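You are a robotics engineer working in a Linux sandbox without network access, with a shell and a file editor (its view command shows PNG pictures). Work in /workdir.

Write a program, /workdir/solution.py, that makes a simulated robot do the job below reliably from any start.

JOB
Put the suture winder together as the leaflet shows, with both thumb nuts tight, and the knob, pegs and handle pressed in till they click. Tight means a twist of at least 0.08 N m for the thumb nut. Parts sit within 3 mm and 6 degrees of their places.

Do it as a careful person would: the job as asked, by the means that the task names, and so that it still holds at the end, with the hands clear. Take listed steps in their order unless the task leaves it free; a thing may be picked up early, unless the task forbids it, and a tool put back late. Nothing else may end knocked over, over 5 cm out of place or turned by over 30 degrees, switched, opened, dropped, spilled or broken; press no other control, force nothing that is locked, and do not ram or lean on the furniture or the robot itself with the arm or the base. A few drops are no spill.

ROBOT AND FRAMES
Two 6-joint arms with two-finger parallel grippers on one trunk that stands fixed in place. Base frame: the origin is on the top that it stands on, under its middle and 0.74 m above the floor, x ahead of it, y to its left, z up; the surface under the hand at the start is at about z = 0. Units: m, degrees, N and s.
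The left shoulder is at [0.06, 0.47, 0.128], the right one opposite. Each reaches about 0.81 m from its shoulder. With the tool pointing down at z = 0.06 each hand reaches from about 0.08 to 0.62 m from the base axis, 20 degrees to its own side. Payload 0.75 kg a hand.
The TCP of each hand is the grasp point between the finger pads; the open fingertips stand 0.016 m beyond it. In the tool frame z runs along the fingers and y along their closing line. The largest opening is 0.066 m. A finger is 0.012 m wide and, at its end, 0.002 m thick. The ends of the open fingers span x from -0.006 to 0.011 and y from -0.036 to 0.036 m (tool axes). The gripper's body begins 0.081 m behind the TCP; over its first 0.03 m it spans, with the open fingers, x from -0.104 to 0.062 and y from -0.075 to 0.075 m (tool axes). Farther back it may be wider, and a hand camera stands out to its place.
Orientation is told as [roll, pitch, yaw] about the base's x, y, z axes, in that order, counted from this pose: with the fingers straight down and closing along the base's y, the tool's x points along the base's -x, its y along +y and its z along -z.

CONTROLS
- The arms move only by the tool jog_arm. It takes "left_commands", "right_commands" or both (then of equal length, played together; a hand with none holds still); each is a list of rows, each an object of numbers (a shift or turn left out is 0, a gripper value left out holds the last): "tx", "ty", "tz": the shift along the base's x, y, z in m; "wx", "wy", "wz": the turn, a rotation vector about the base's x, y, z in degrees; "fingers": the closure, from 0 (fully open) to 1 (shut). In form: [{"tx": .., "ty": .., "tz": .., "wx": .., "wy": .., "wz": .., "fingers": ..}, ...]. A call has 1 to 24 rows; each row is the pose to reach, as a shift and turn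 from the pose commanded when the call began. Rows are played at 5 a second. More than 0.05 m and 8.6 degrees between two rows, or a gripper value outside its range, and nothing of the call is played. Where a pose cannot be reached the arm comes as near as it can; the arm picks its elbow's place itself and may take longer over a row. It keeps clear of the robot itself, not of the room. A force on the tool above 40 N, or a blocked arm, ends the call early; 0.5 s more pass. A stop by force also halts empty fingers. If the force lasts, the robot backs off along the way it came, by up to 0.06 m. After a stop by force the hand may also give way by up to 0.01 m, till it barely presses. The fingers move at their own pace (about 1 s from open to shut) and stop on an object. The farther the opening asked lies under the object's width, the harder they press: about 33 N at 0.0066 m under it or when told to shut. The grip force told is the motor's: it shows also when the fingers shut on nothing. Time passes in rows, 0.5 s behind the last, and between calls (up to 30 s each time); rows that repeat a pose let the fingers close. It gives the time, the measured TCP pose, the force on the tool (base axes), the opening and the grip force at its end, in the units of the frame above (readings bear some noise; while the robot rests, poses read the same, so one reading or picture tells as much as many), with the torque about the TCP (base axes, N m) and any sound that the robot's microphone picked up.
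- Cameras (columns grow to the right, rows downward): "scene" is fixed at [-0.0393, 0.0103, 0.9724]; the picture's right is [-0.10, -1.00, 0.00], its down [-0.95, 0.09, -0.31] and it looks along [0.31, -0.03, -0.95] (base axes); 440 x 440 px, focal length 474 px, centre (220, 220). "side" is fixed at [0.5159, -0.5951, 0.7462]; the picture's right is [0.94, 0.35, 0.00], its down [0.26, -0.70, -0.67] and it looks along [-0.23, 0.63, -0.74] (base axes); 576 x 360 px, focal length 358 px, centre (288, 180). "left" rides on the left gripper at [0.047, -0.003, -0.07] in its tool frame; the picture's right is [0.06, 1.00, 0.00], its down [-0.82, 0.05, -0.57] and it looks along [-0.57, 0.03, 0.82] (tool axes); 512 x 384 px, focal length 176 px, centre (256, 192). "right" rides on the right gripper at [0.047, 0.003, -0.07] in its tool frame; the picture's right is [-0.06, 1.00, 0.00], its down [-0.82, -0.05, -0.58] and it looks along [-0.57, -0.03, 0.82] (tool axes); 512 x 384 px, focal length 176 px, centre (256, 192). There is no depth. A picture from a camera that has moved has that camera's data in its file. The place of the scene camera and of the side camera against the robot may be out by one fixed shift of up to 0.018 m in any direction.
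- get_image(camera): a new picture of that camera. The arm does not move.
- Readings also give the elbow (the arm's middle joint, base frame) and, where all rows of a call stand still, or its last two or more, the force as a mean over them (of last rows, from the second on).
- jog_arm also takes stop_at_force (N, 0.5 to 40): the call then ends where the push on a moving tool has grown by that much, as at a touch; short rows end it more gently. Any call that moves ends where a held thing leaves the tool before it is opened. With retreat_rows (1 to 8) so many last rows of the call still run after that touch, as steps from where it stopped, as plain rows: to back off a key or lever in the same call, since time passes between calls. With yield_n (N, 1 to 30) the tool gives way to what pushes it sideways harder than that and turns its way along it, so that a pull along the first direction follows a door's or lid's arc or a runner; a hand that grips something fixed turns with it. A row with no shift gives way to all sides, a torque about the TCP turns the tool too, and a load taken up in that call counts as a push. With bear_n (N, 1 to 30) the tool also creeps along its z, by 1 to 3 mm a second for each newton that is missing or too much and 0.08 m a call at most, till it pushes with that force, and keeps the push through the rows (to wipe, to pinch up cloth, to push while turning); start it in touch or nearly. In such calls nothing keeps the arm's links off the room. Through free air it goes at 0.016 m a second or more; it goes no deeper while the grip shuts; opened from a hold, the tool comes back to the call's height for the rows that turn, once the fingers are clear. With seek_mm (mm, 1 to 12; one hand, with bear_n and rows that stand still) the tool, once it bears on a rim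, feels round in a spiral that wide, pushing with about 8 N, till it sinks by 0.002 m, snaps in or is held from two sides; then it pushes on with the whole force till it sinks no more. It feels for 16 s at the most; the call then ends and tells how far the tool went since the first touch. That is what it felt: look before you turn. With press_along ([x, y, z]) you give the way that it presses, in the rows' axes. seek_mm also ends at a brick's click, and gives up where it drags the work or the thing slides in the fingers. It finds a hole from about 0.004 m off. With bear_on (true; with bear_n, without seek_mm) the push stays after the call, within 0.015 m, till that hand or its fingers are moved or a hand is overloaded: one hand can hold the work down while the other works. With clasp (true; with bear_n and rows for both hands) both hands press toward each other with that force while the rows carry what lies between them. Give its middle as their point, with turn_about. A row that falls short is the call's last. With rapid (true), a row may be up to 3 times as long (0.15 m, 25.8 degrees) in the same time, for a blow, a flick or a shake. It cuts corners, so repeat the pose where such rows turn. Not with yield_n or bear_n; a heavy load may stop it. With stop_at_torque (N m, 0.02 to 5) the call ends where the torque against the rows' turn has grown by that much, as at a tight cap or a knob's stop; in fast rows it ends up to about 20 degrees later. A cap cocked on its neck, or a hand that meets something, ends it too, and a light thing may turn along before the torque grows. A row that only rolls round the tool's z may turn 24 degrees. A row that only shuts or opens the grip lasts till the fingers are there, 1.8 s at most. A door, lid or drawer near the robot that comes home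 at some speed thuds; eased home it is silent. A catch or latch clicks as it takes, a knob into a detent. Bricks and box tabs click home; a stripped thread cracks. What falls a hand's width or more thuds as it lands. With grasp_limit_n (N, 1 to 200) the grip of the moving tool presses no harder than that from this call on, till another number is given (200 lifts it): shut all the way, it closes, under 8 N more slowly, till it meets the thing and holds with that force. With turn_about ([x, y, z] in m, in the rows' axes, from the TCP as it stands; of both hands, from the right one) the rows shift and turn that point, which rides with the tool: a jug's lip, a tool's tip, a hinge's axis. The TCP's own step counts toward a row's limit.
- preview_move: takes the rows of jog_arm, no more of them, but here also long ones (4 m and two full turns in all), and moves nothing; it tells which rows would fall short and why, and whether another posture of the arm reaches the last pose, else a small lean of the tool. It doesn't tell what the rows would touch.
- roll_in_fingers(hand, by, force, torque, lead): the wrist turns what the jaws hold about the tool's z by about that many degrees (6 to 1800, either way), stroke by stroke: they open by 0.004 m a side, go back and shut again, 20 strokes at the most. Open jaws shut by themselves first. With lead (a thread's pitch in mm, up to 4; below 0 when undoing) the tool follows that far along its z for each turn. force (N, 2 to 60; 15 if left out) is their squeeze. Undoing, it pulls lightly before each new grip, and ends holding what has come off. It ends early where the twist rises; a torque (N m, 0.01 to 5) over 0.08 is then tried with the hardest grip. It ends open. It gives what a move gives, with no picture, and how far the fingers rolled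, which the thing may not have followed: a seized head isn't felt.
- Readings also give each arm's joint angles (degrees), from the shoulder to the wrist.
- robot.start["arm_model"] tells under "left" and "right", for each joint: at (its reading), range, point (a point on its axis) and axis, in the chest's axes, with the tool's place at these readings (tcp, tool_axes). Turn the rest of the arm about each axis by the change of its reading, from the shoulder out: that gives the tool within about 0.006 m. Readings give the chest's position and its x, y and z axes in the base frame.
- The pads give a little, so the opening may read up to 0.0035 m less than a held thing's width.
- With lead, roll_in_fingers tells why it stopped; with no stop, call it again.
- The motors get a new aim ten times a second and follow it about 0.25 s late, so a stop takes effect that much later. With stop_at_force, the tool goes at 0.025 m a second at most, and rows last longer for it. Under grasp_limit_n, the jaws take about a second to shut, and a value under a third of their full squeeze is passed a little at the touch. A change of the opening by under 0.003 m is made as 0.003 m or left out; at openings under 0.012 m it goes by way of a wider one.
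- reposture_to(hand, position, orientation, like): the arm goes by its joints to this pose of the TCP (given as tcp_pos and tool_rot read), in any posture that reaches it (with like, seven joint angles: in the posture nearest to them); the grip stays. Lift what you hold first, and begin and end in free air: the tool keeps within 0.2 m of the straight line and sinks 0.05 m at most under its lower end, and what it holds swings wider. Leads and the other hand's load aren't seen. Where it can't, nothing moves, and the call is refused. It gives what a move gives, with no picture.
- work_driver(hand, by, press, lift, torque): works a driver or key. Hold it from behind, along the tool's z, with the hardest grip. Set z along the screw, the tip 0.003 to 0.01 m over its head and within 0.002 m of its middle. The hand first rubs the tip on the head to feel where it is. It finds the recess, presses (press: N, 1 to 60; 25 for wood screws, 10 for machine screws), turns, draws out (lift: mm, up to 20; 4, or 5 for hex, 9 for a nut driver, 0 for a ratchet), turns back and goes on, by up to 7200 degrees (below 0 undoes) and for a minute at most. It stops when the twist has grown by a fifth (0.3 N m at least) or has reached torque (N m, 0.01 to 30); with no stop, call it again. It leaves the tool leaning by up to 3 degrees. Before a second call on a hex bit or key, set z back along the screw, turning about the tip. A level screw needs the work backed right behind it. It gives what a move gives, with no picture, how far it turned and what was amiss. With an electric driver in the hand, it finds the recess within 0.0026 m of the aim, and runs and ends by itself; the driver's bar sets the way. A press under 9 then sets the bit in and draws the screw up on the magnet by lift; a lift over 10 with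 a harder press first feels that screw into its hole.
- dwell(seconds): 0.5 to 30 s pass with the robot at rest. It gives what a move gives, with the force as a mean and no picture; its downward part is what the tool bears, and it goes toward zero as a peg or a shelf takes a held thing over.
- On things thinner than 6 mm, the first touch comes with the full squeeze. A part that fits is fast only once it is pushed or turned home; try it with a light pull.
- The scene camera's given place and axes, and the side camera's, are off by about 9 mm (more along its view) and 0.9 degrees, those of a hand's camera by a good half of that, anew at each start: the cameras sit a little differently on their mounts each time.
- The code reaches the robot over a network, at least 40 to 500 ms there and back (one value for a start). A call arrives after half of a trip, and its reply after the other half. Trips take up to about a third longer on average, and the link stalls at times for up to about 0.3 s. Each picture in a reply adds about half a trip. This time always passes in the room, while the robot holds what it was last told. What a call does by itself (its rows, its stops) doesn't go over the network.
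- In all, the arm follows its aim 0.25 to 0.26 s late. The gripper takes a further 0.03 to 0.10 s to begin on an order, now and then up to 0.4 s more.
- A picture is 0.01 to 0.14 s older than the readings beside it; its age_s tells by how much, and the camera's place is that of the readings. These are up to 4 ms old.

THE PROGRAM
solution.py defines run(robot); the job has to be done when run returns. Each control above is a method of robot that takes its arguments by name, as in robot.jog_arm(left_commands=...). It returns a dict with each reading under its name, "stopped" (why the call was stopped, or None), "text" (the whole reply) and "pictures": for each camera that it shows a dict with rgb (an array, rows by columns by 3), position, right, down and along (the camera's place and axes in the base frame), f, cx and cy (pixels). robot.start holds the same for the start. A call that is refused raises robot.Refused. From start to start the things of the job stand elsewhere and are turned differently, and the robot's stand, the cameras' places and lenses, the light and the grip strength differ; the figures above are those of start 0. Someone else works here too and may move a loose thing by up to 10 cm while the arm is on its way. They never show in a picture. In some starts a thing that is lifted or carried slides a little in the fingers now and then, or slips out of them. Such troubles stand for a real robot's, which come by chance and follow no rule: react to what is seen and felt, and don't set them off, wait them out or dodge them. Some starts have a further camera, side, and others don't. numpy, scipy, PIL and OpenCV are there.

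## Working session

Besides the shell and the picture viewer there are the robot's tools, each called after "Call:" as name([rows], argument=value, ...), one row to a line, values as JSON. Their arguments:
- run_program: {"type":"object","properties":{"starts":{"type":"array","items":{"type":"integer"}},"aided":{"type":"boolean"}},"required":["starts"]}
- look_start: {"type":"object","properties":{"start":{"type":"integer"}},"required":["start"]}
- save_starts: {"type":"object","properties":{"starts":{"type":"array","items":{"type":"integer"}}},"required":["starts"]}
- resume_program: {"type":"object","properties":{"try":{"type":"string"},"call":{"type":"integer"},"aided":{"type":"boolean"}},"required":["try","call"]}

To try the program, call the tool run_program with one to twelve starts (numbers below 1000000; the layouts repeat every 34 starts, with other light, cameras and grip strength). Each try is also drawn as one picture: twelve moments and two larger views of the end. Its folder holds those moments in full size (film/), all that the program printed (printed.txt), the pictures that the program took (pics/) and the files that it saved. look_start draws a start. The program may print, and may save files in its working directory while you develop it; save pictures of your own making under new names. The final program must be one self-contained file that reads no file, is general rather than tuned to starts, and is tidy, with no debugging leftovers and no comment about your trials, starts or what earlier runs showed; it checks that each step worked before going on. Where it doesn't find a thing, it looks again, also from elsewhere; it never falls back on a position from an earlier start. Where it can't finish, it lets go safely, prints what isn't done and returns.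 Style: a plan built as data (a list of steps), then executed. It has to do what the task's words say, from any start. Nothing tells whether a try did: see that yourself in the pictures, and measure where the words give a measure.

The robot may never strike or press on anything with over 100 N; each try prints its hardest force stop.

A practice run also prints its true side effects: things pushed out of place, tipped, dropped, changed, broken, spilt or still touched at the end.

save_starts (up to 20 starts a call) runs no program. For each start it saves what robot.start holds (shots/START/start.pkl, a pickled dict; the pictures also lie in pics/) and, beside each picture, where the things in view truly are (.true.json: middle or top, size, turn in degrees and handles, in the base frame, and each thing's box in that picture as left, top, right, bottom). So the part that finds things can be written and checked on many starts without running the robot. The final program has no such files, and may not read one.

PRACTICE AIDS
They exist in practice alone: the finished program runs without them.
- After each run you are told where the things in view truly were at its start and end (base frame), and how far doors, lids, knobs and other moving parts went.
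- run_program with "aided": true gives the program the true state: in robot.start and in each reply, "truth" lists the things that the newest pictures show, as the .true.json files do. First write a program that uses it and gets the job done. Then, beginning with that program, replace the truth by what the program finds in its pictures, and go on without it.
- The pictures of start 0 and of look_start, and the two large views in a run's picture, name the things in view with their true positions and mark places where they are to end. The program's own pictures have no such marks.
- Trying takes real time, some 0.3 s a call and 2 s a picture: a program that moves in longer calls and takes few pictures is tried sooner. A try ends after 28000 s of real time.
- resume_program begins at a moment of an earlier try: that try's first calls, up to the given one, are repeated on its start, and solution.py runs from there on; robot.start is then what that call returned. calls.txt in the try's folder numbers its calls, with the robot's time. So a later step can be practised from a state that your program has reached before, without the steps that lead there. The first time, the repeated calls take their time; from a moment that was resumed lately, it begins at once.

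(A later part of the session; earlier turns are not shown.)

Call:
run_program(starts=[104,105,106,107,108,109,110,111,112,113,114,115])

```text
start 104: the program ran to its end; ended at 1141 s after 620 calls; force stops 0; side effects: none; picture: runs/062_start104/film.png
truly, at the start (base frame, m): winder base middle [0.314, -0.003, 0.04], turned -86.0 degrees; yellow line reel middle [0.328, 0.254, 0.055], turned -48.0 degrees; reel axle middle [0.237, 0.275, 0.022], turned -168.0 degrees; guide roller middle [0.155, 0.317, 0.01], turned 47.0 degrees; winding wheel middle [0.374, -0.419, 0.014], turned -110.0 degrees; crank wheel middle [0.063, -0.12, 0.014], turned -155.0 degrees; axle knob middle [0.242, 0.2, 0.022], turned -177.0 degrees; thumb nut middle [0.129, -0.252, 0.006], turned 11.0 degrees; thumb nut middle [0.581, -0.297, 0.006], turned -111.0 degrees; winding peg middle [0.41, -0.215, 0.038], turned -92.0 degrees; winding peg middle [0.408, -0.26, 0.038], turned -92.0 degrees; crank handle middle [0.218, -0.219, 0.008], turned -113.0 degrees; leaflet middle [0.532, 0.105, 0.133], turned -91.0 degrees; spool rest middle [0.288, 0.252, 0.017], turned -87.0 degrees; peg block middle [0.408, -0.26, 0.009], turned -92.0 degrees
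truly, at the end (base frame, m): winder base middle [0.314, -0.003, 0.04], turned -86.0 degrees; yellow line reel middle [0.333, 0.086, 0.061], turned 4.0 degrees; reel axle middle [0.332, 0.088, 0.066], turned 4.0 degrees; guide roller middle [0.249, 0.079, 0.062], turned -49.0 degrees; winding wheel middle [0.281, -0.036, 0.032], turned -83.0 degrees; crank wheel middle [0.332, -0.094, 0.032], turned -84.0 degrees; axle knob middle [0.334, 0.058, 0.066], turned 4.0 degrees; thumb nut middle [0.332, -0.095, 0.053], turned 158.0 degrees; thumb nut middle [0.281, -0.036, 0.053], turned 153.0 degrees; winding peg middle [0.284, -0.064, 0.052], turned -94.0 degrees; winding peg middle [0.277, -0.007, 0.052], turned -111.0 degrees; crank handle middle [0.335, -0.119, 0.043], turned -57.0 degrees; spool rest middle [0.286, 0.254, 0.017], turned -86.0 degrees; peg block middle [0.407, -0.259, 0.009], turned -93.0 degrees
Mishap with the first nut: the first nut isn't where it was seen.
calls 620 shots 132 real 721 cpu 54

start 105: the program ran to its end; ended at 962 s after 565 calls; force stops 0; side effects: none; picture: runs/062_start105/film.png
truly, at the start (base frame, m): winder base middle [0.345, 0.009, 0.04], turned -85.0 degrees; yellow line reel middle [0.428, 0.32, 0.055], turned -55.0 degrees; reel axle middle [0.339, 0.351, 0.022], turned -175.0 degrees; guide roller middle [0.198, -0.123, 0.01], turned 66.0 degrees; winding wheel middle [0.453, -0.228, 0.014], turned -114.0 degrees; crank wheel middle [0.497, -0.383, 0.014], turned -15.0 degrees; axle knob middle [0.336, 0.277, 0.022], turned 176.0 degrees; thumb nut middle [0.118, -0.277, 0.006], turned -16.0 degrees; thumb nut middle [0.342, -0.224, 0.006], turned 110.0 degrees; winding peg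 middle [0.217, -0.191, 0.038], turned -63.0 degrees; winding peg middle [0.237, -0.231, 0.038], turned -63.0 degrees; crank handle middle [0.386, -0.359, 0.008], turned -80.0 degrees; peg block middle [0.237, -0.231, 0.009], turned -63.0 degrees; spool rest middle [0.388, 0.322, 0.017], turned -94.0 degrees; leaflet middle [0.633, -0.008, 0.133], turned -89.0 degrees
truly, at the end (base frame, m): winder base middle [0.345, 0.009, 0.04], turned -85.0 degrees; yellow line reel middle [0.363, 0.098, 0.061], turned 5.0 degrees; reel axle middle [0.362, 0.1, 0.066], turned 5.0 degrees; guide roller middle [0.28, 0.091, 0.062], turned 171.0 degrees; winding wheel middle [0.313, -0.024, 0.032], turned 93.0 degrees; crank wheel middle [0.366, -0.081, 0.032], turned -86.0 degrees; axle knob middle [0.365, 0.07, 0.066], turned 5.0 degrees; thumb nut middle [0.365, -0.082, 0.053], turned -134.0 degrees; thumb nut middle [0.313, -0.024, 0.053], turned -33.0 degrees; winding peg middle [0.314, -0.053, 0.052], turned -69.0 degrees; winding peg middle [0.311, 0.005, 0.052], turned -6.0 degrees; crank handle middle [0.367, -0.106, 0.043], turned -78.0 degrees; spool rest middle [0.389, 0.323, 0.017], turned -93.0 degrees; peg block middle [0.238, -0.232, 0.009], turned -63.0 degrees
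calls 565 shots 132 real 672 cpu 84

start 106: the program ran to its end; ended at 1252 s after 603 calls; force stops 0; side effects: none; picture: runs/062_start106/film.png
truly, at the start (base frame, m): winder base middle [0.406, -0.024, 0.04], turned -101.0 degrees; yellow line reel middle [0.433, 0.325, 0.055], turned -43.0 degrees; reel axle middle [0.341, 0.338, 0.022], turned -163.0 degrees; guide roller middle [0.211, -0.061, 0.01], turned -115.0 degrees; winding wheel middle [0.47, -0.318, 0.014], turned 48.0 degrees; crank wheel middle [0.183, -0.142, 0.014], turned 73.0 degrees; axle knob middle [0.352, 0.264, 0.022], turned -172.0 degrees; thumb nut middle [0.193, -0.279, 0.006], turned 41.0 degrees; thumb nut middle [0.143, 0.025, 0.006], turned 125.0 degrees; winding peg middle [0.316, -0.267, 0.038], turned -91.0 degrees; winding peg middle [0.315, -0.312, 0.038], turned -91.0 degrees; crank handle middle [0.247, -0.307, 0.008], turned 131.0 degrees; peg block middle [0.315, -0.312, 0.009], turned -91.0 degrees; spool rest middle [0.394, 0.32, 0.017], turned -82.0 degrees; leaflet middle [0.632, -0.015, 0.133], turned -90.0 degrees
truly, at the end (base frame, m): winder base middle [0.406, -0.024, 0.04], turned -101.0 degrees; yellow line reel middle [0.448, 0.058, 0.061], turned -11.0 degrees; reel axle middle [0.447, 0.06, 0.066], turned -11.0 degrees; guide roller middle [0.366, 0.073, 0.062], turned -84.0 degrees; winding wheel middle [0.366, -0.046, 0.032], turned -102.0 degrees; crank wheel middle [0.4, -0.116, 0.032], turned -102.0 degrees; axle knob middle [0.442, 0.031, 0.066], turned -11.0 degrees; thumb nut middle [0.366, -0.046, 0.053], turned -157.0 degrees; thumb nut middle [0.4, -0.117, 0.053], turned -127.0 degrees; winding peg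 middle [0.36, -0.074, 0.053], turned -43.0 degrees; winding peg middle [0.372, -0.017, 0.052], turned -91.0 degrees; crank handle middle [0.395, -0.141, 0.043], turned -72.0 degrees; peg block middle [0.314, -0.313, 0.009], turned -90.0 degrees; spool rest middle [0.395, 0.32, 0.017], turned -82.0 degrees
calls 603 shots 131 real 757 cpu 88

start 107: the program ran to its end; ended at 1223 s after 653 calls; force stops 0; side effects: none; picture: runs/062_start107/film.png
truly, at the start (base frame, m): winder base middle [0.255, -0.032, 0.04], turned 102.0 degrees; yellow line reel middle [0.286, 0.266, 0.055], turned -33.0 degrees; reel axle middle [0.193, 0.262, 0.022], turned -153.0 degrees; guide roller middle [0.406, 0.091, 0.01], turned 26.0 degrees; winding wheel middle [0.448, -0.04, 0.014], turned -171.0 degrees; crank wheel middle [0.429, -0.44, 0.014], turned -161.0 degrees; axle knob middle [0.218, 0.192, 0.022], turned -162.0 degrees; thumb nut middle [0.157, -0.249, 0.006], turned 17.0 degrees; thumb nut middle [0.573, -0.257, 0.006], turned 37.0 degrees; winding peg middle [0.429, -0.26, 0.038], turned -70.0 degrees; winding peg middle [0.445, -0.302, 0.038], turned -70.0 degrees; crank handle middle [0.269, -0.295, 0.008], turned -64.0 degrees; spool rest middle [0.248, 0.254, 0.017], turned -72.0 degrees; peg block middle [0.445, -0.303, 0.009], turned -70.0 degrees; leaflet middle [0.632, -0.015, 0.133], turned -90.0 degrees
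truly, at the end (base frame, m): winder base middle [0.255, -0.032, 0.04], turned 102.0 degrees; yellow line reel middle [0.249, -0.122, 0.061], turned -168.0 degrees; reel axle middle [0.25, -0.124, 0.066], turned -168.0 degrees; guide roller middle [0.331, -0.106, 0.062], turned 54.0 degrees; winding wheel middle [0.283, 0.005, 0.032], turned -78.0 degrees; crank wheel middle [0.224, 0.055, 0.032], turned 103.0 degrees; axle knob middle [0.244, -0.095, 0.066], turned -168.0 degrees; thumb nut middle [0.224, 0.056, 0.053], turned 137.0 degrees; thumb nut middle [0.283, 0.005, 0.053], turned 116.0 degrees; winding peg middle [0.289, -0.023, 0.052], turned 11.0 degrees; winding peg middle [0.277, 0.033, 0.052], turned -85.0 degrees; crank handle middle [0.219, 0.08, 0.043], turned 132.0 degrees; spool rest middle [0.25, 0.253, 0.017], turned -72.0 degrees; peg block middle [0.445, -0.302, 0.009], turned -70.0 degrees
calls 653 shots 137 real 765 cpu 86

start 108: the program ran to its end; ended at 1005 s after 605 calls; force stops 0; side effects: none; picture: runs/062_start108/film.png
truly, at the start (base frame, m): winder base middle [0.35, -0.018, 0.04], turned -73.0 degrees; yellow line reel middle [0.399, 0.28, 0.055], turned -66.0 degrees; reel axle middle [0.319, 0.328, 0.022], turned 174.0 degrees; guide roller middle [0.18, 0.187, 0.01], turned 55.0 degrees; winding wheel middle [0.104, -0.022, 0.014], turned -177.0 degrees; crank wheel middle [0.07, -0.235, 0.014], turned -145.0 degrees; axle knob middle [0.301, 0.255, 0.022], turned 165.0 degrees; thumb nut middle [0.517, -0.293, 0.006], turned -159.0 degrees; thumb nut middle [0.461, -0.466, 0.006], turned 48.0 degrees; winding peg middle [0.363, -0.246, 0.038], turned -98.0 degrees; winding peg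 middle [0.356, -0.291, 0.038], turned -98.0 degrees; crank handle middle [0.204, -0.278, 0.008], turned 142.0 degrees; spool rest middle [0.361, 0.29, 0.017], turned -105.0 degrees; leaflet middle [0.611, -0.029, 0.133], turned -90.0 degrees; peg block middle [0.356, -0.291, 0.009], turned -98.0 degrees
truly, at the end (base frame, m): winder base middle [0.35, -0.018, 0.04], turned -73.0 degrees; yellow line reel middle [0.348, 0.073, 0.061], turned -62.0 degrees; reel axle middle [0.348, 0.074, 0.066], turned -164.0 degrees; guide roller middle [0.269, 0.049, 0.062], turned 151.0 degrees; winding wheel middle [0.325, -0.057, 0.032], turned 106.0 degrees; crank wheel middle [0.387, -0.103, 0.032], turned -75.0 degrees; axle knob middle [0.356, 0.046, 0.066], turned 16.0 degrees; thumb nut middle [0.325, -0.057, 0.053], turned 49.0 degrees; thumb nut middle [0.387, -0.103, 0.053], turned 149.0 degrees; winding peg middle [0.332, -0.084, 0.052], turned -25.0 degrees; winding peg middle [0.316, -0.029, 0.053], turned -40.0 degrees; crank handle middle [0.394, -0.127, 0.043], turned -67.0 degrees; peg block middle [0.354, -0.291, 0.009], turned -99.0 degrees; spool rest middle [0.361, 0.29, 0.017], turned -105.0 degrees
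Mishap with the winding wheel: the winding wheel slipped out of the right hand.
calls 605 shots 135 real 705 cpu 83

start 109: the program ran to its end; ended at 1094 s after 676 calls; force stops 0; side effects: none; picture: runs/062_start109/film.png
truly, at the start (base frame, m): winder base middle [0.233, 0.009, 0.04], turned 169.0 degrees; yellow line reel middle [0.291, 0.284, 0.055], turned -31.0 degrees; reel axle middle [0.198, 0.277, 0.022], turned -151.0 degrees; guide roller middle [0.424, -0.024, 0.01], turned -88.0 degrees; winding wheel middle [0.564, -0.346, 0.014], turned 60.0 degrees; crank wheel middle [0.385, -0.425, 0.014], turned 135.0 degrees; axle knob middle [0.225, 0.207, 0.022], turned -160.0 degrees; thumb nut middle [0.275, -0.21, 0.006], turned 160.0 degrees; thumb nut middle [0.287, -0.159, 0.006], turned -104.0 degrees; winding peg middle [0.369, -0.172, 0.038], turned -79.0 degrees; winding peg middle [0.377, -0.216, 0.038], turned -79.0 degrees; crank handle middle [0.207, -0.279, 0.008], turned -136.0 degrees; peg block middle [0.377, -0.216, 0.009], turned -79.0 degrees; leaflet middle [0.611, -0.026, 0.133], turned -95.0 degrees; spool rest middle [0.254, 0.27, 0.017], turned -70.0 degrees
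truly, at the end (base frame, m): winder base middle [0.233, 0.009, 0.04], turned 169.0 degrees; yellow line reel middle [0.314, -0.031, 0.061], turned -101.0 degrees; reel axle middle [0.316, -0.032, 0.066], turned -101.0 degrees; guide roller middle [0.33, 0.049, 0.062], turned -93.0 degrees; winding wheel middle [0.21, 0.049, 0.032], turned -9.0 degrees; crank wheel middle [0.141, 0.015, 0.032], turned 167.0 degrees; axle knob middle [0.287, -0.027, 0.066], turned -101.0 degrees; thumb nut middle [0.21, 0.049, 0.053], turned 77.0 degrees; thumb nut middle [0.14, 0.015, 0.053], turned 158.0 degrees; winding peg middle [0.238, 0.045, 0.052], turned 98.0 degrees; winding peg middle [0.182, 0.054, 0.052], turned 132.0 degrees; crank handle middle [0.116, 0.021, 0.043], turned -4.0 degrees; spool rest middle [0.251, 0.27, 0.017], turned -69.0 degrees; peg block middle [0.377, -0.217, 0.009], turned -79.0 degrees
Mishap with the roller: the roller isn't where it was seen.
Mishap with the second nut: the second nut slipped out of the right hand.
calls 676 shots 142 real 706 cpu 59

start 110: the program ran to its end; ended at 1002 s after 577 calls; force stops 0; side effects: none; picture: runs/062_start110/film.png
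truly, at the start (base frame, m): winder base middle [0.366, -0.032, 0.04], turned -89.0 degrees; yellow line reel middle [0.387, 0.235, 0.055], turned -62.0 degrees; reel axle middle [0.304, 0.278, 0.022], turned 178.0 degrees; guide roller middle [0.494, -0.061, 0.01], turned -45.0 degrees; winding wheel middle [0.441, -0.246, 0.014], turned -90.0 degrees; crank wheel middle [0.335, -0.284, 0.014], turned -68.0 degrees; axle knob middle [0.291, 0.204, 0.022], turned 169.0 degrees; thumb nut middle [0.148, -0.068, 0.006], turned -96.0 degrees; thumb nut middle [0.224, -0.106, 0.006], turned 72.0 degrees; winding peg middle [0.235, -0.216, 0.038], turned -102.0 degrees; winding peg middle [0.226, -0.26, 0.038], turned -102.0 degrees; crank handle middle [0.556, -0.414, 0.008], turned -30.0 degrees; spool rest middle [0.348, 0.243, 0.017], turned -101.0 degrees; peg block middle [0.226, -0.26, 0.009], turned -102.0 degrees; leaflet middle [0.633, -0.068, 0.133], turned -91.0 degrees
truly, at the end (base frame, m): winder base middle [0.366, -0.032, 0.04], turned -89.0 degrees; yellow line reel middle [0.391, 0.055, 0.061], turned 1.0 degrees; reel axle middle [0.39, 0.057, 0.066], turned 1.0 degrees; guide roller middle [0.307, 0.055, 0.062], turned -33.0 degrees; winding wheel middle [0.332, -0.062, 0.032], turned -90.0 degrees; crank wheel middle [0.379, -0.124, 0.032], turned -90.0 degrees; axle knob middle [0.39, 0.028, 0.066], turned 1.0 degrees; thumb nut middle [0.379, -0.125, 0.053], turned -23.0 degrees; thumb nut middle [0.331, -0.063, 0.053], turned 145.0 degrees; winding peg middle [0.332, -0.091, 0.052], turned -72.0 degrees; winding peg middle [0.332, -0.034, 0.052], turned -34.0 degrees; crank handle middle [0.379, -0.149, 0.043], turned -52.0 degrees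; peg block middle [0.226, -0.26, 0.009], turned -102.0 degrees; spool rest middle [0.348, 0.243, 0.017], turned -101.0 degrees
calls 577 shots 135 real 682 cpu 81

start 111: the program ran to its end; ended at 1127 s after 559 calls; force stops 0; side effects: none; picture: runs/062_start111/film.png
truly, at the start (base frame, m): winder base middle [0.31, 0.021, 0.04], turned -11.0 degrees; yellow line reel middle [0.431, 0.292, 0.055], turned -73.0 degrees; reel axle middle [0.356, 0.348, 0.022], turned 167.0 degrees; guide roller middle [0.112, 0.085, 0.01], turned 49.0 degrees; winding wheel middle [0.396, -0.191, 0.014], turned 148.0 degrees; crank wheel middle [0.398, -0.405, 0.014], turned 94.0 degrees; axle knob middle [0.33, 0.279, 0.022], turned 158.0 degrees; thumb nut middle [0.193, -0.17, 0.006], turned -1.0 degrees; thumb nut middle [0.287, -0.131, 0.006], turned 35.0 degrees; winding peg middle [0.267, -0.23, 0.038], turned -105.0 degrees; winding peg middle [0.255, -0.273, 0.038], turned -105.0 degrees; crank handle middle [0.032, -0.163, 0.008], turned 119.0 degrees; spool rest middle [0.394, 0.306, 0.017], turned -112.0 degrees; peg block middle [0.255, -0.273, 0.009], turned -105.0 degrees; leaflet middle [0.629, -0.021, 0.133], turned -89.0 degrees
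truly, at the end (base frame, m): winder base middle [0.31, 0.021, 0.04], turned -11.0 degrees; yellow line reel middle [0.229, 0.064, 0.061], turned 79.0 degrees; reel axle middle [0.227, 0.064, 0.066], turned 79.0 degrees; guide roller middle [0.212, -0.018, 0.062], turned -152.0 degrees; winding wheel middle [0.333, -0.019, 0.032], turned -11.0 degrees; crank wheel middle [0.403, 0.015, 0.032], turned -10.0 degrees; axle knob middle [0.256, 0.058, 0.066], turned -101.0 degrees; thumb nut middle [0.403, 0.015, 0.053], turned -122.0 degrees; thumb nut middle [0.333, -0.019, 0.053], turned -74.0 degrees; winding peg middle [0.305, -0.013, 0.052], turned 6.0 degrees; winding peg middle [0.362, -0.024, 0.052], turned -14.0 degrees; crank handle middle [0.428, 0.011, 0.043], turned -58.0 degrees; spool rest middle [0.393, 0.307, 0.017], turned -111.0 degrees; peg block middle [0.254, -0.273, 0.009], turned -106.0 degrees
calls 559 shots 122 real 663 cpu 53

start 112: the program ran to its end; ended at 1309 s after 703 calls; force stops 0; side effects: none; picture: runs/062_start112/film.png
truly, at the start (base frame, m): winder base middle [0.274, 0.014, 0.04], turned -77.0 degrees; yellow line reel middle [0.0, -0.22, 0.055], turned 123.0 degrees; reel axle middle [0.086, -0.255, 0.022], turned 3.0 degrees; guide roller middle [0.286, -0.249, 0.01], turned -129.0 degrees; winding wheel middle [-0.022, 0.322, 0.014], turned 101.0 degrees; crank wheel middle [0.148, 0.313, 0.014], turned -32.0 degrees; axle knob middle [0.093, -0.181, 0.022], turned -6.0 degrees; thumb nut middle [-0.01, 0.191, 0.006], turned -175.0 degrees; thumb nut middle [-0.246, 0.353, 0.006], turned 87.0 degrees; winding peg middle [0.118, 0.13, 0.038], turned 101.0 degrees; winding peg middle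 [0.11, 0.174, 0.038], turned 101.0 degrees; crank handle middle [0.007, 0.124, 0.008], turned 4.0 degrees; peg block middle [0.11, 0.174, 0.009], turned 101.0 degrees; spool rest middle [0.039, -0.224, 0.017], turned 84.0 degrees
truly, at the end (base frame, m): winder base middle [0.274, 0.014, 0.04], turned -77.0 degrees; yellow line reel middle [0.28, 0.104, 0.061], turned 15.0 degrees; reel axle middle [0.279, 0.105, 0.066], turned -167.0 degrees; guide roller middle [0.198, 0.087, 0.062], turned 54.0 degrees; winding wheel middle [0.247, -0.023, 0.032], turned 104.0 degrees; crank wheel middle [0.307, -0.074, 0.032], turned -78.0 degrees; axle knob middle [0.285, 0.077, 0.066], turned 13.0 degrees; thumb nut middle [0.247, -0.024, 0.053], turned -142.0 degrees; thumb nut middle [0.307, -0.074, 0.053], turned -48.0 degrees; winding peg middle [0.254, -0.052, 0.052], turned 85.0 degrees; winding peg middle [0.24, 0.005, 0.052], turned 106.0 degrees; crank handle middle [0.312, -0.099, 0.043], turned -30.0 degrees
calls 703 shots 157 real 828 cpu 115

start 113: the program ran to its end; ended at 1124 s after 614 calls; force stops 0; side effects: none; picture: runs/062_start113/film.png
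truly, at the start (base frame, m): winder base middle [0.268, 0.051, 0.04], turned 9.0 degrees; yellow line reel middle [0.394, 0.301, 0.055], turned -36.0 degrees; reel axle middle [0.3, 0.302, 0.022], turned -156.0 degrees; guide roller middle [0.286, -0.143, 0.01], turned 89.0 degrees; winding wheel middle [0.463, -0.262, 0.014], turned -63.0 degrees; crank wheel middle [0.208, -0.356, 0.014], turned -108.0 degrees; axle knob middle [0.321, 0.231, 0.022], turned -165.0 degrees; thumb nut middle [0.354, -0.157, 0.006], turned 78.0 degrees; thumb nut middle [0.157, -0.193, 0.006], turned 37.0 degrees; winding peg middle [0.318, -0.298, 0.038], turned -87.0 degrees; winding peg middle [0.32, -0.343, 0.038], turned -87.0 degrees; crank handle middle [0.437, -0.096, 0.008], turned 51.0 degrees; peg block middle [0.32, -0.343, 0.009], turned -87.0 degrees; spool rest middle [0.355, 0.291, 0.017], turned -75.0 degrees; leaflet middle [0.632, -0.015, 0.133], turned -90.0 degrees
truly, at the end (base frame, m): winder base middle [0.268, 0.051, 0.04], turned 9.0 degrees; yellow line reel middle [0.179, 0.061, 0.061], turned -81.0 degrees; reel axle middle [0.177, 0.062, 0.066], turned -81.0 degrees; guide roller middle [0.191, -0.02, 0.062], turned 119.0 degrees; winding wheel middle [0.303, 0.021, 0.032], turned 8.0 degrees; crank wheel middle [0.358, 0.078, 0.032], turned 8.0 degrees; axle knob middle [0.206, 0.066, 0.066], turned -81.0 degrees; thumb nut middle [0.357, 0.077, 0.053], turned 119.0 degrees; thumb nut middle [0.303, 0.021, 0.053], turned 159.0 degrees; winding peg middle [0.332, 0.025, 0.052], turned -2.0 degrees; winding peg middle [0.274, 0.017, 0.052], turned 7.0 degrees; crank handle middle [0.382, 0.081, 0.043], turned 50.0 degrees; peg block middle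 [0.319, -0.344, 0.009], turned -88.0 degrees; spool rest middle [0.355, 0.291, 0.017], turned -75.0 degrees
Mishap with the first nut: the first nut slipped out of the right hand.
calls 614 shots 137 real 712 cpu 60

start 114: the program ran to its end; ended at 1297 s after 751 calls; force stops 0; side effects: none; picture: runs/062_start114/film.png
truly, at the start (base frame, m): winder base middle [0.422, 0.057, 0.04], turned 90.0 degrees; yellow line reel middle [0.444, 0.34, 0.055], turned -61.0 degrees; reel axle middle [0.36, 0.381, 0.022], turned 179.0 degrees; guide roller middle [0.195, 0.094, 0.01], turned -179.0 degrees; winding wheel middle [0.455, -0.18, 0.014], turned 104.0 degrees; crank wheel middle [0.5, -0.339, 0.014], turned 76.0 degrees; axle knob middle [0.348, 0.307, 0.022], turned 170.0 degrees; thumb nut middle [0.111, -0.16, 0.006], turned -12.0 degrees; thumb nut middle [0.218, -0.157, 0.006], turned 162.0 degrees; winding peg middle [0.329, -0.144, 0.038], turned -89.0 degrees; winding peg middle [0.329, -0.189, 0.038], turned -89.0 degrees; crank handle middle [0.273, 0.002, 0.008], turned -26.0 degrees; peg block middle [0.329, -0.189, 0.009], turned -89.0 degrees; spool rest middle [0.404, 0.347, 0.017], turned -100.0 degrees; leaflet middle [0.63, 0.036, 0.133], turned -89.0 degrees
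truly, at the end (base frame, m): winder base middle [0.422, 0.057, 0.04], turned 90.0 degrees; yellow line reel middle [0.395, -0.029, 0.061], turned 0.0 degrees; reel axle middle [0.396, -0.031, 0.066], turned 180.0 degrees; guide roller middle [0.479, -0.031, 0.062], turned 148.0 degrees; winding wheel middle [0.456, 0.086, 0.032], turned -90.0 degrees; crank wheel middle [0.41, 0.149, 0.032], turned 88.0 degrees; axle knob middle [0.396, -0.002, 0.066], turned 180.0 degrees; thumb nut middle [0.41, 0.149, 0.053], turned -81.0 degrees; thumb nut middle [0.457, 0.087, 0.053], turned 154.0 degrees; winding peg middle [0.456, 0.057, 0.052], turned -12.0 degrees; winding peg middle [0.457, 0.115, 0.052], turned 165.0 degrees; crank handle middle [0.411, 0.174, 0.043], turned 60.0 degrees; spool rest middle [0.404, 0.347, 0.017], turned -100.0 degrees; peg block middle [0.328, -0.19, 0.009], turned -88.0 degrees
Mishap with the winding wheel: the winding wheel isn't where it was seen.
calls 751 shots 163 real 864 cpu 93

start 115: the program ran to its end; ended at 1003 s after 563 calls; force stops 0; side effects: none; picture: runs/062_start115/film.png
truly, at the start (base frame, m): winder base middle [0.401, -0.034, 0.04], turned -95.0 degrees; yellow line reel middle [0.284, 0.228, 0.055], turned -68.0 degrees; reel axle middle [0.206, 0.279, 0.022], turned 172.0 degrees; guide roller middle [0.202, -0.005, 0.01], turned 128.0 degrees; winding wheel middle [0.501, -0.289, 0.014], turned -165.0 degrees; crank wheel middle [0.507, -0.448, 0.014], turned 87.0 degrees; axle knob middle [0.185, 0.207, 0.022], turned 163.0 degrees; thumb nut middle [0.107, -0.248, 0.006], turned 133.0 degrees; thumb nut middle [0.423, -0.324, 0.006], turned -100.0 degrees; winding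 peg middle [0.317, -0.247, 0.038], turned -86.0 degrees; winding peg middle [0.32, -0.292, 0.038], turned -86.0 degrees; crank handle middle [0.237, -0.143, 0.008], turned 66.0 degrees; spool rest middle [0.246, 0.24, 0.017], turned -107.0 degrees; peg block middle [0.32, -0.292, 0.009], turned -86.0 degrees; leaflet middle [0.625, -0.003, 0.133], turned -89.0 degrees
truly, at the end (base frame, m): winder base middle [0.401, -0.034, 0.04], turned -95.0 degrees; yellow line reel middle [0.435, 0.05, 0.061], turned -6.0 degrees; reel axle middle [0.434, 0.052, 0.066], turned -6.0 degrees; guide roller middle [0.352, 0.059, 0.062], turned 122.0 degrees; winding wheel middle [0.363, -0.061, 0.032], turned -93.0 degrees; crank wheel middle [0.404, -0.128, 0.032], turned -98.0 degrees; axle knob middle [0.432, 0.022, 0.066], turned 174.0 degrees; thumb nut middle [0.404, -0.127, 0.053], turned -16.0 degrees; thumb nut middle [0.363, -0.061, 0.053], turned -178.0 degrees; winding peg middle [0.365, -0.032, 0.052], turned -69.0 degrees; winding peg middle [0.362, -0.09, 0.052], turned -95.0 degrees; crank handle middle [0.401, -0.152, 0.043], turned -88.0 degrees; peg block middle [0.319, -0.292, 0.009], turned -86.0 degrees; spool rest middle [0.246, 0.24, 0.017], turned -107.0 degrees
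calls 563 shots 126 real 648 cpu 55
```

```bash
cd /workdir && ls && cat dev/faults.txt && python3 tools/build.py | head -20 && cmp final.py tmp/final_061.py; wc final.py; grep -nE "log\(|state\(|# dev|truth|open\(|pickle|import " final.py | head -40
```

```text
dev
final.py
final_ok.py
pics
runs
shots
solution.py
src
start0
tmp
tools
{}
unused arg _ 2399
unused def straighten
unused def tighten
unused arg _ 2399
unused const _
undefined set() lines 2720
  2720  15906 135301 final.py
2:import functools
3:import itertools
4:from dataclasses import dataclass
6:import cv2
7:import numpy as np
8:from scipy.sparse.csgraph import dijkstra
9:from scipy.spatial import ConvexHull, cKDTree
10:from scipy.spatial.distance import cdist
11:from scipy.spatial.transform import Rotation
270:        with np.errstate(all="ignore"):
347:    logs = np.log(np.maximum(rgb, 0) + 10.0)
713:    with np.errstate(invalid="ignore"):
```

```bash
cd /workdir && ls -d runs/062* | head -20; for d in runs/062_*; do echo -n "$d "; grep -c "Done:" $d/dev.txt; done; ls | head -50; ls tries 2>/dev/null | tail -5
```

```text
runs/062_start104
runs/062_start105
runs/062_start106
runs/062_start107
runs/062_start108
runs/062_start109
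runs/062_start110
runs/062_start111
runs/062_start112
runs/062_start113
runs/062_start114
runs/062_start115
runs/062_start104 15
runs/062_start105 15
runs/062_start106 15
runs/062_start107 15
runs/062_start108 15
runs/062_start109 15
runs/062_start110 15
runs/062_start111 15
runs/062_start112 15
runs/062_start113 15
runs/062_start114 15
runs/062_start115 15
dev
final.py
final_ok.py
pics
runs
shots
solution.py
src
start0
tmp
tools
```

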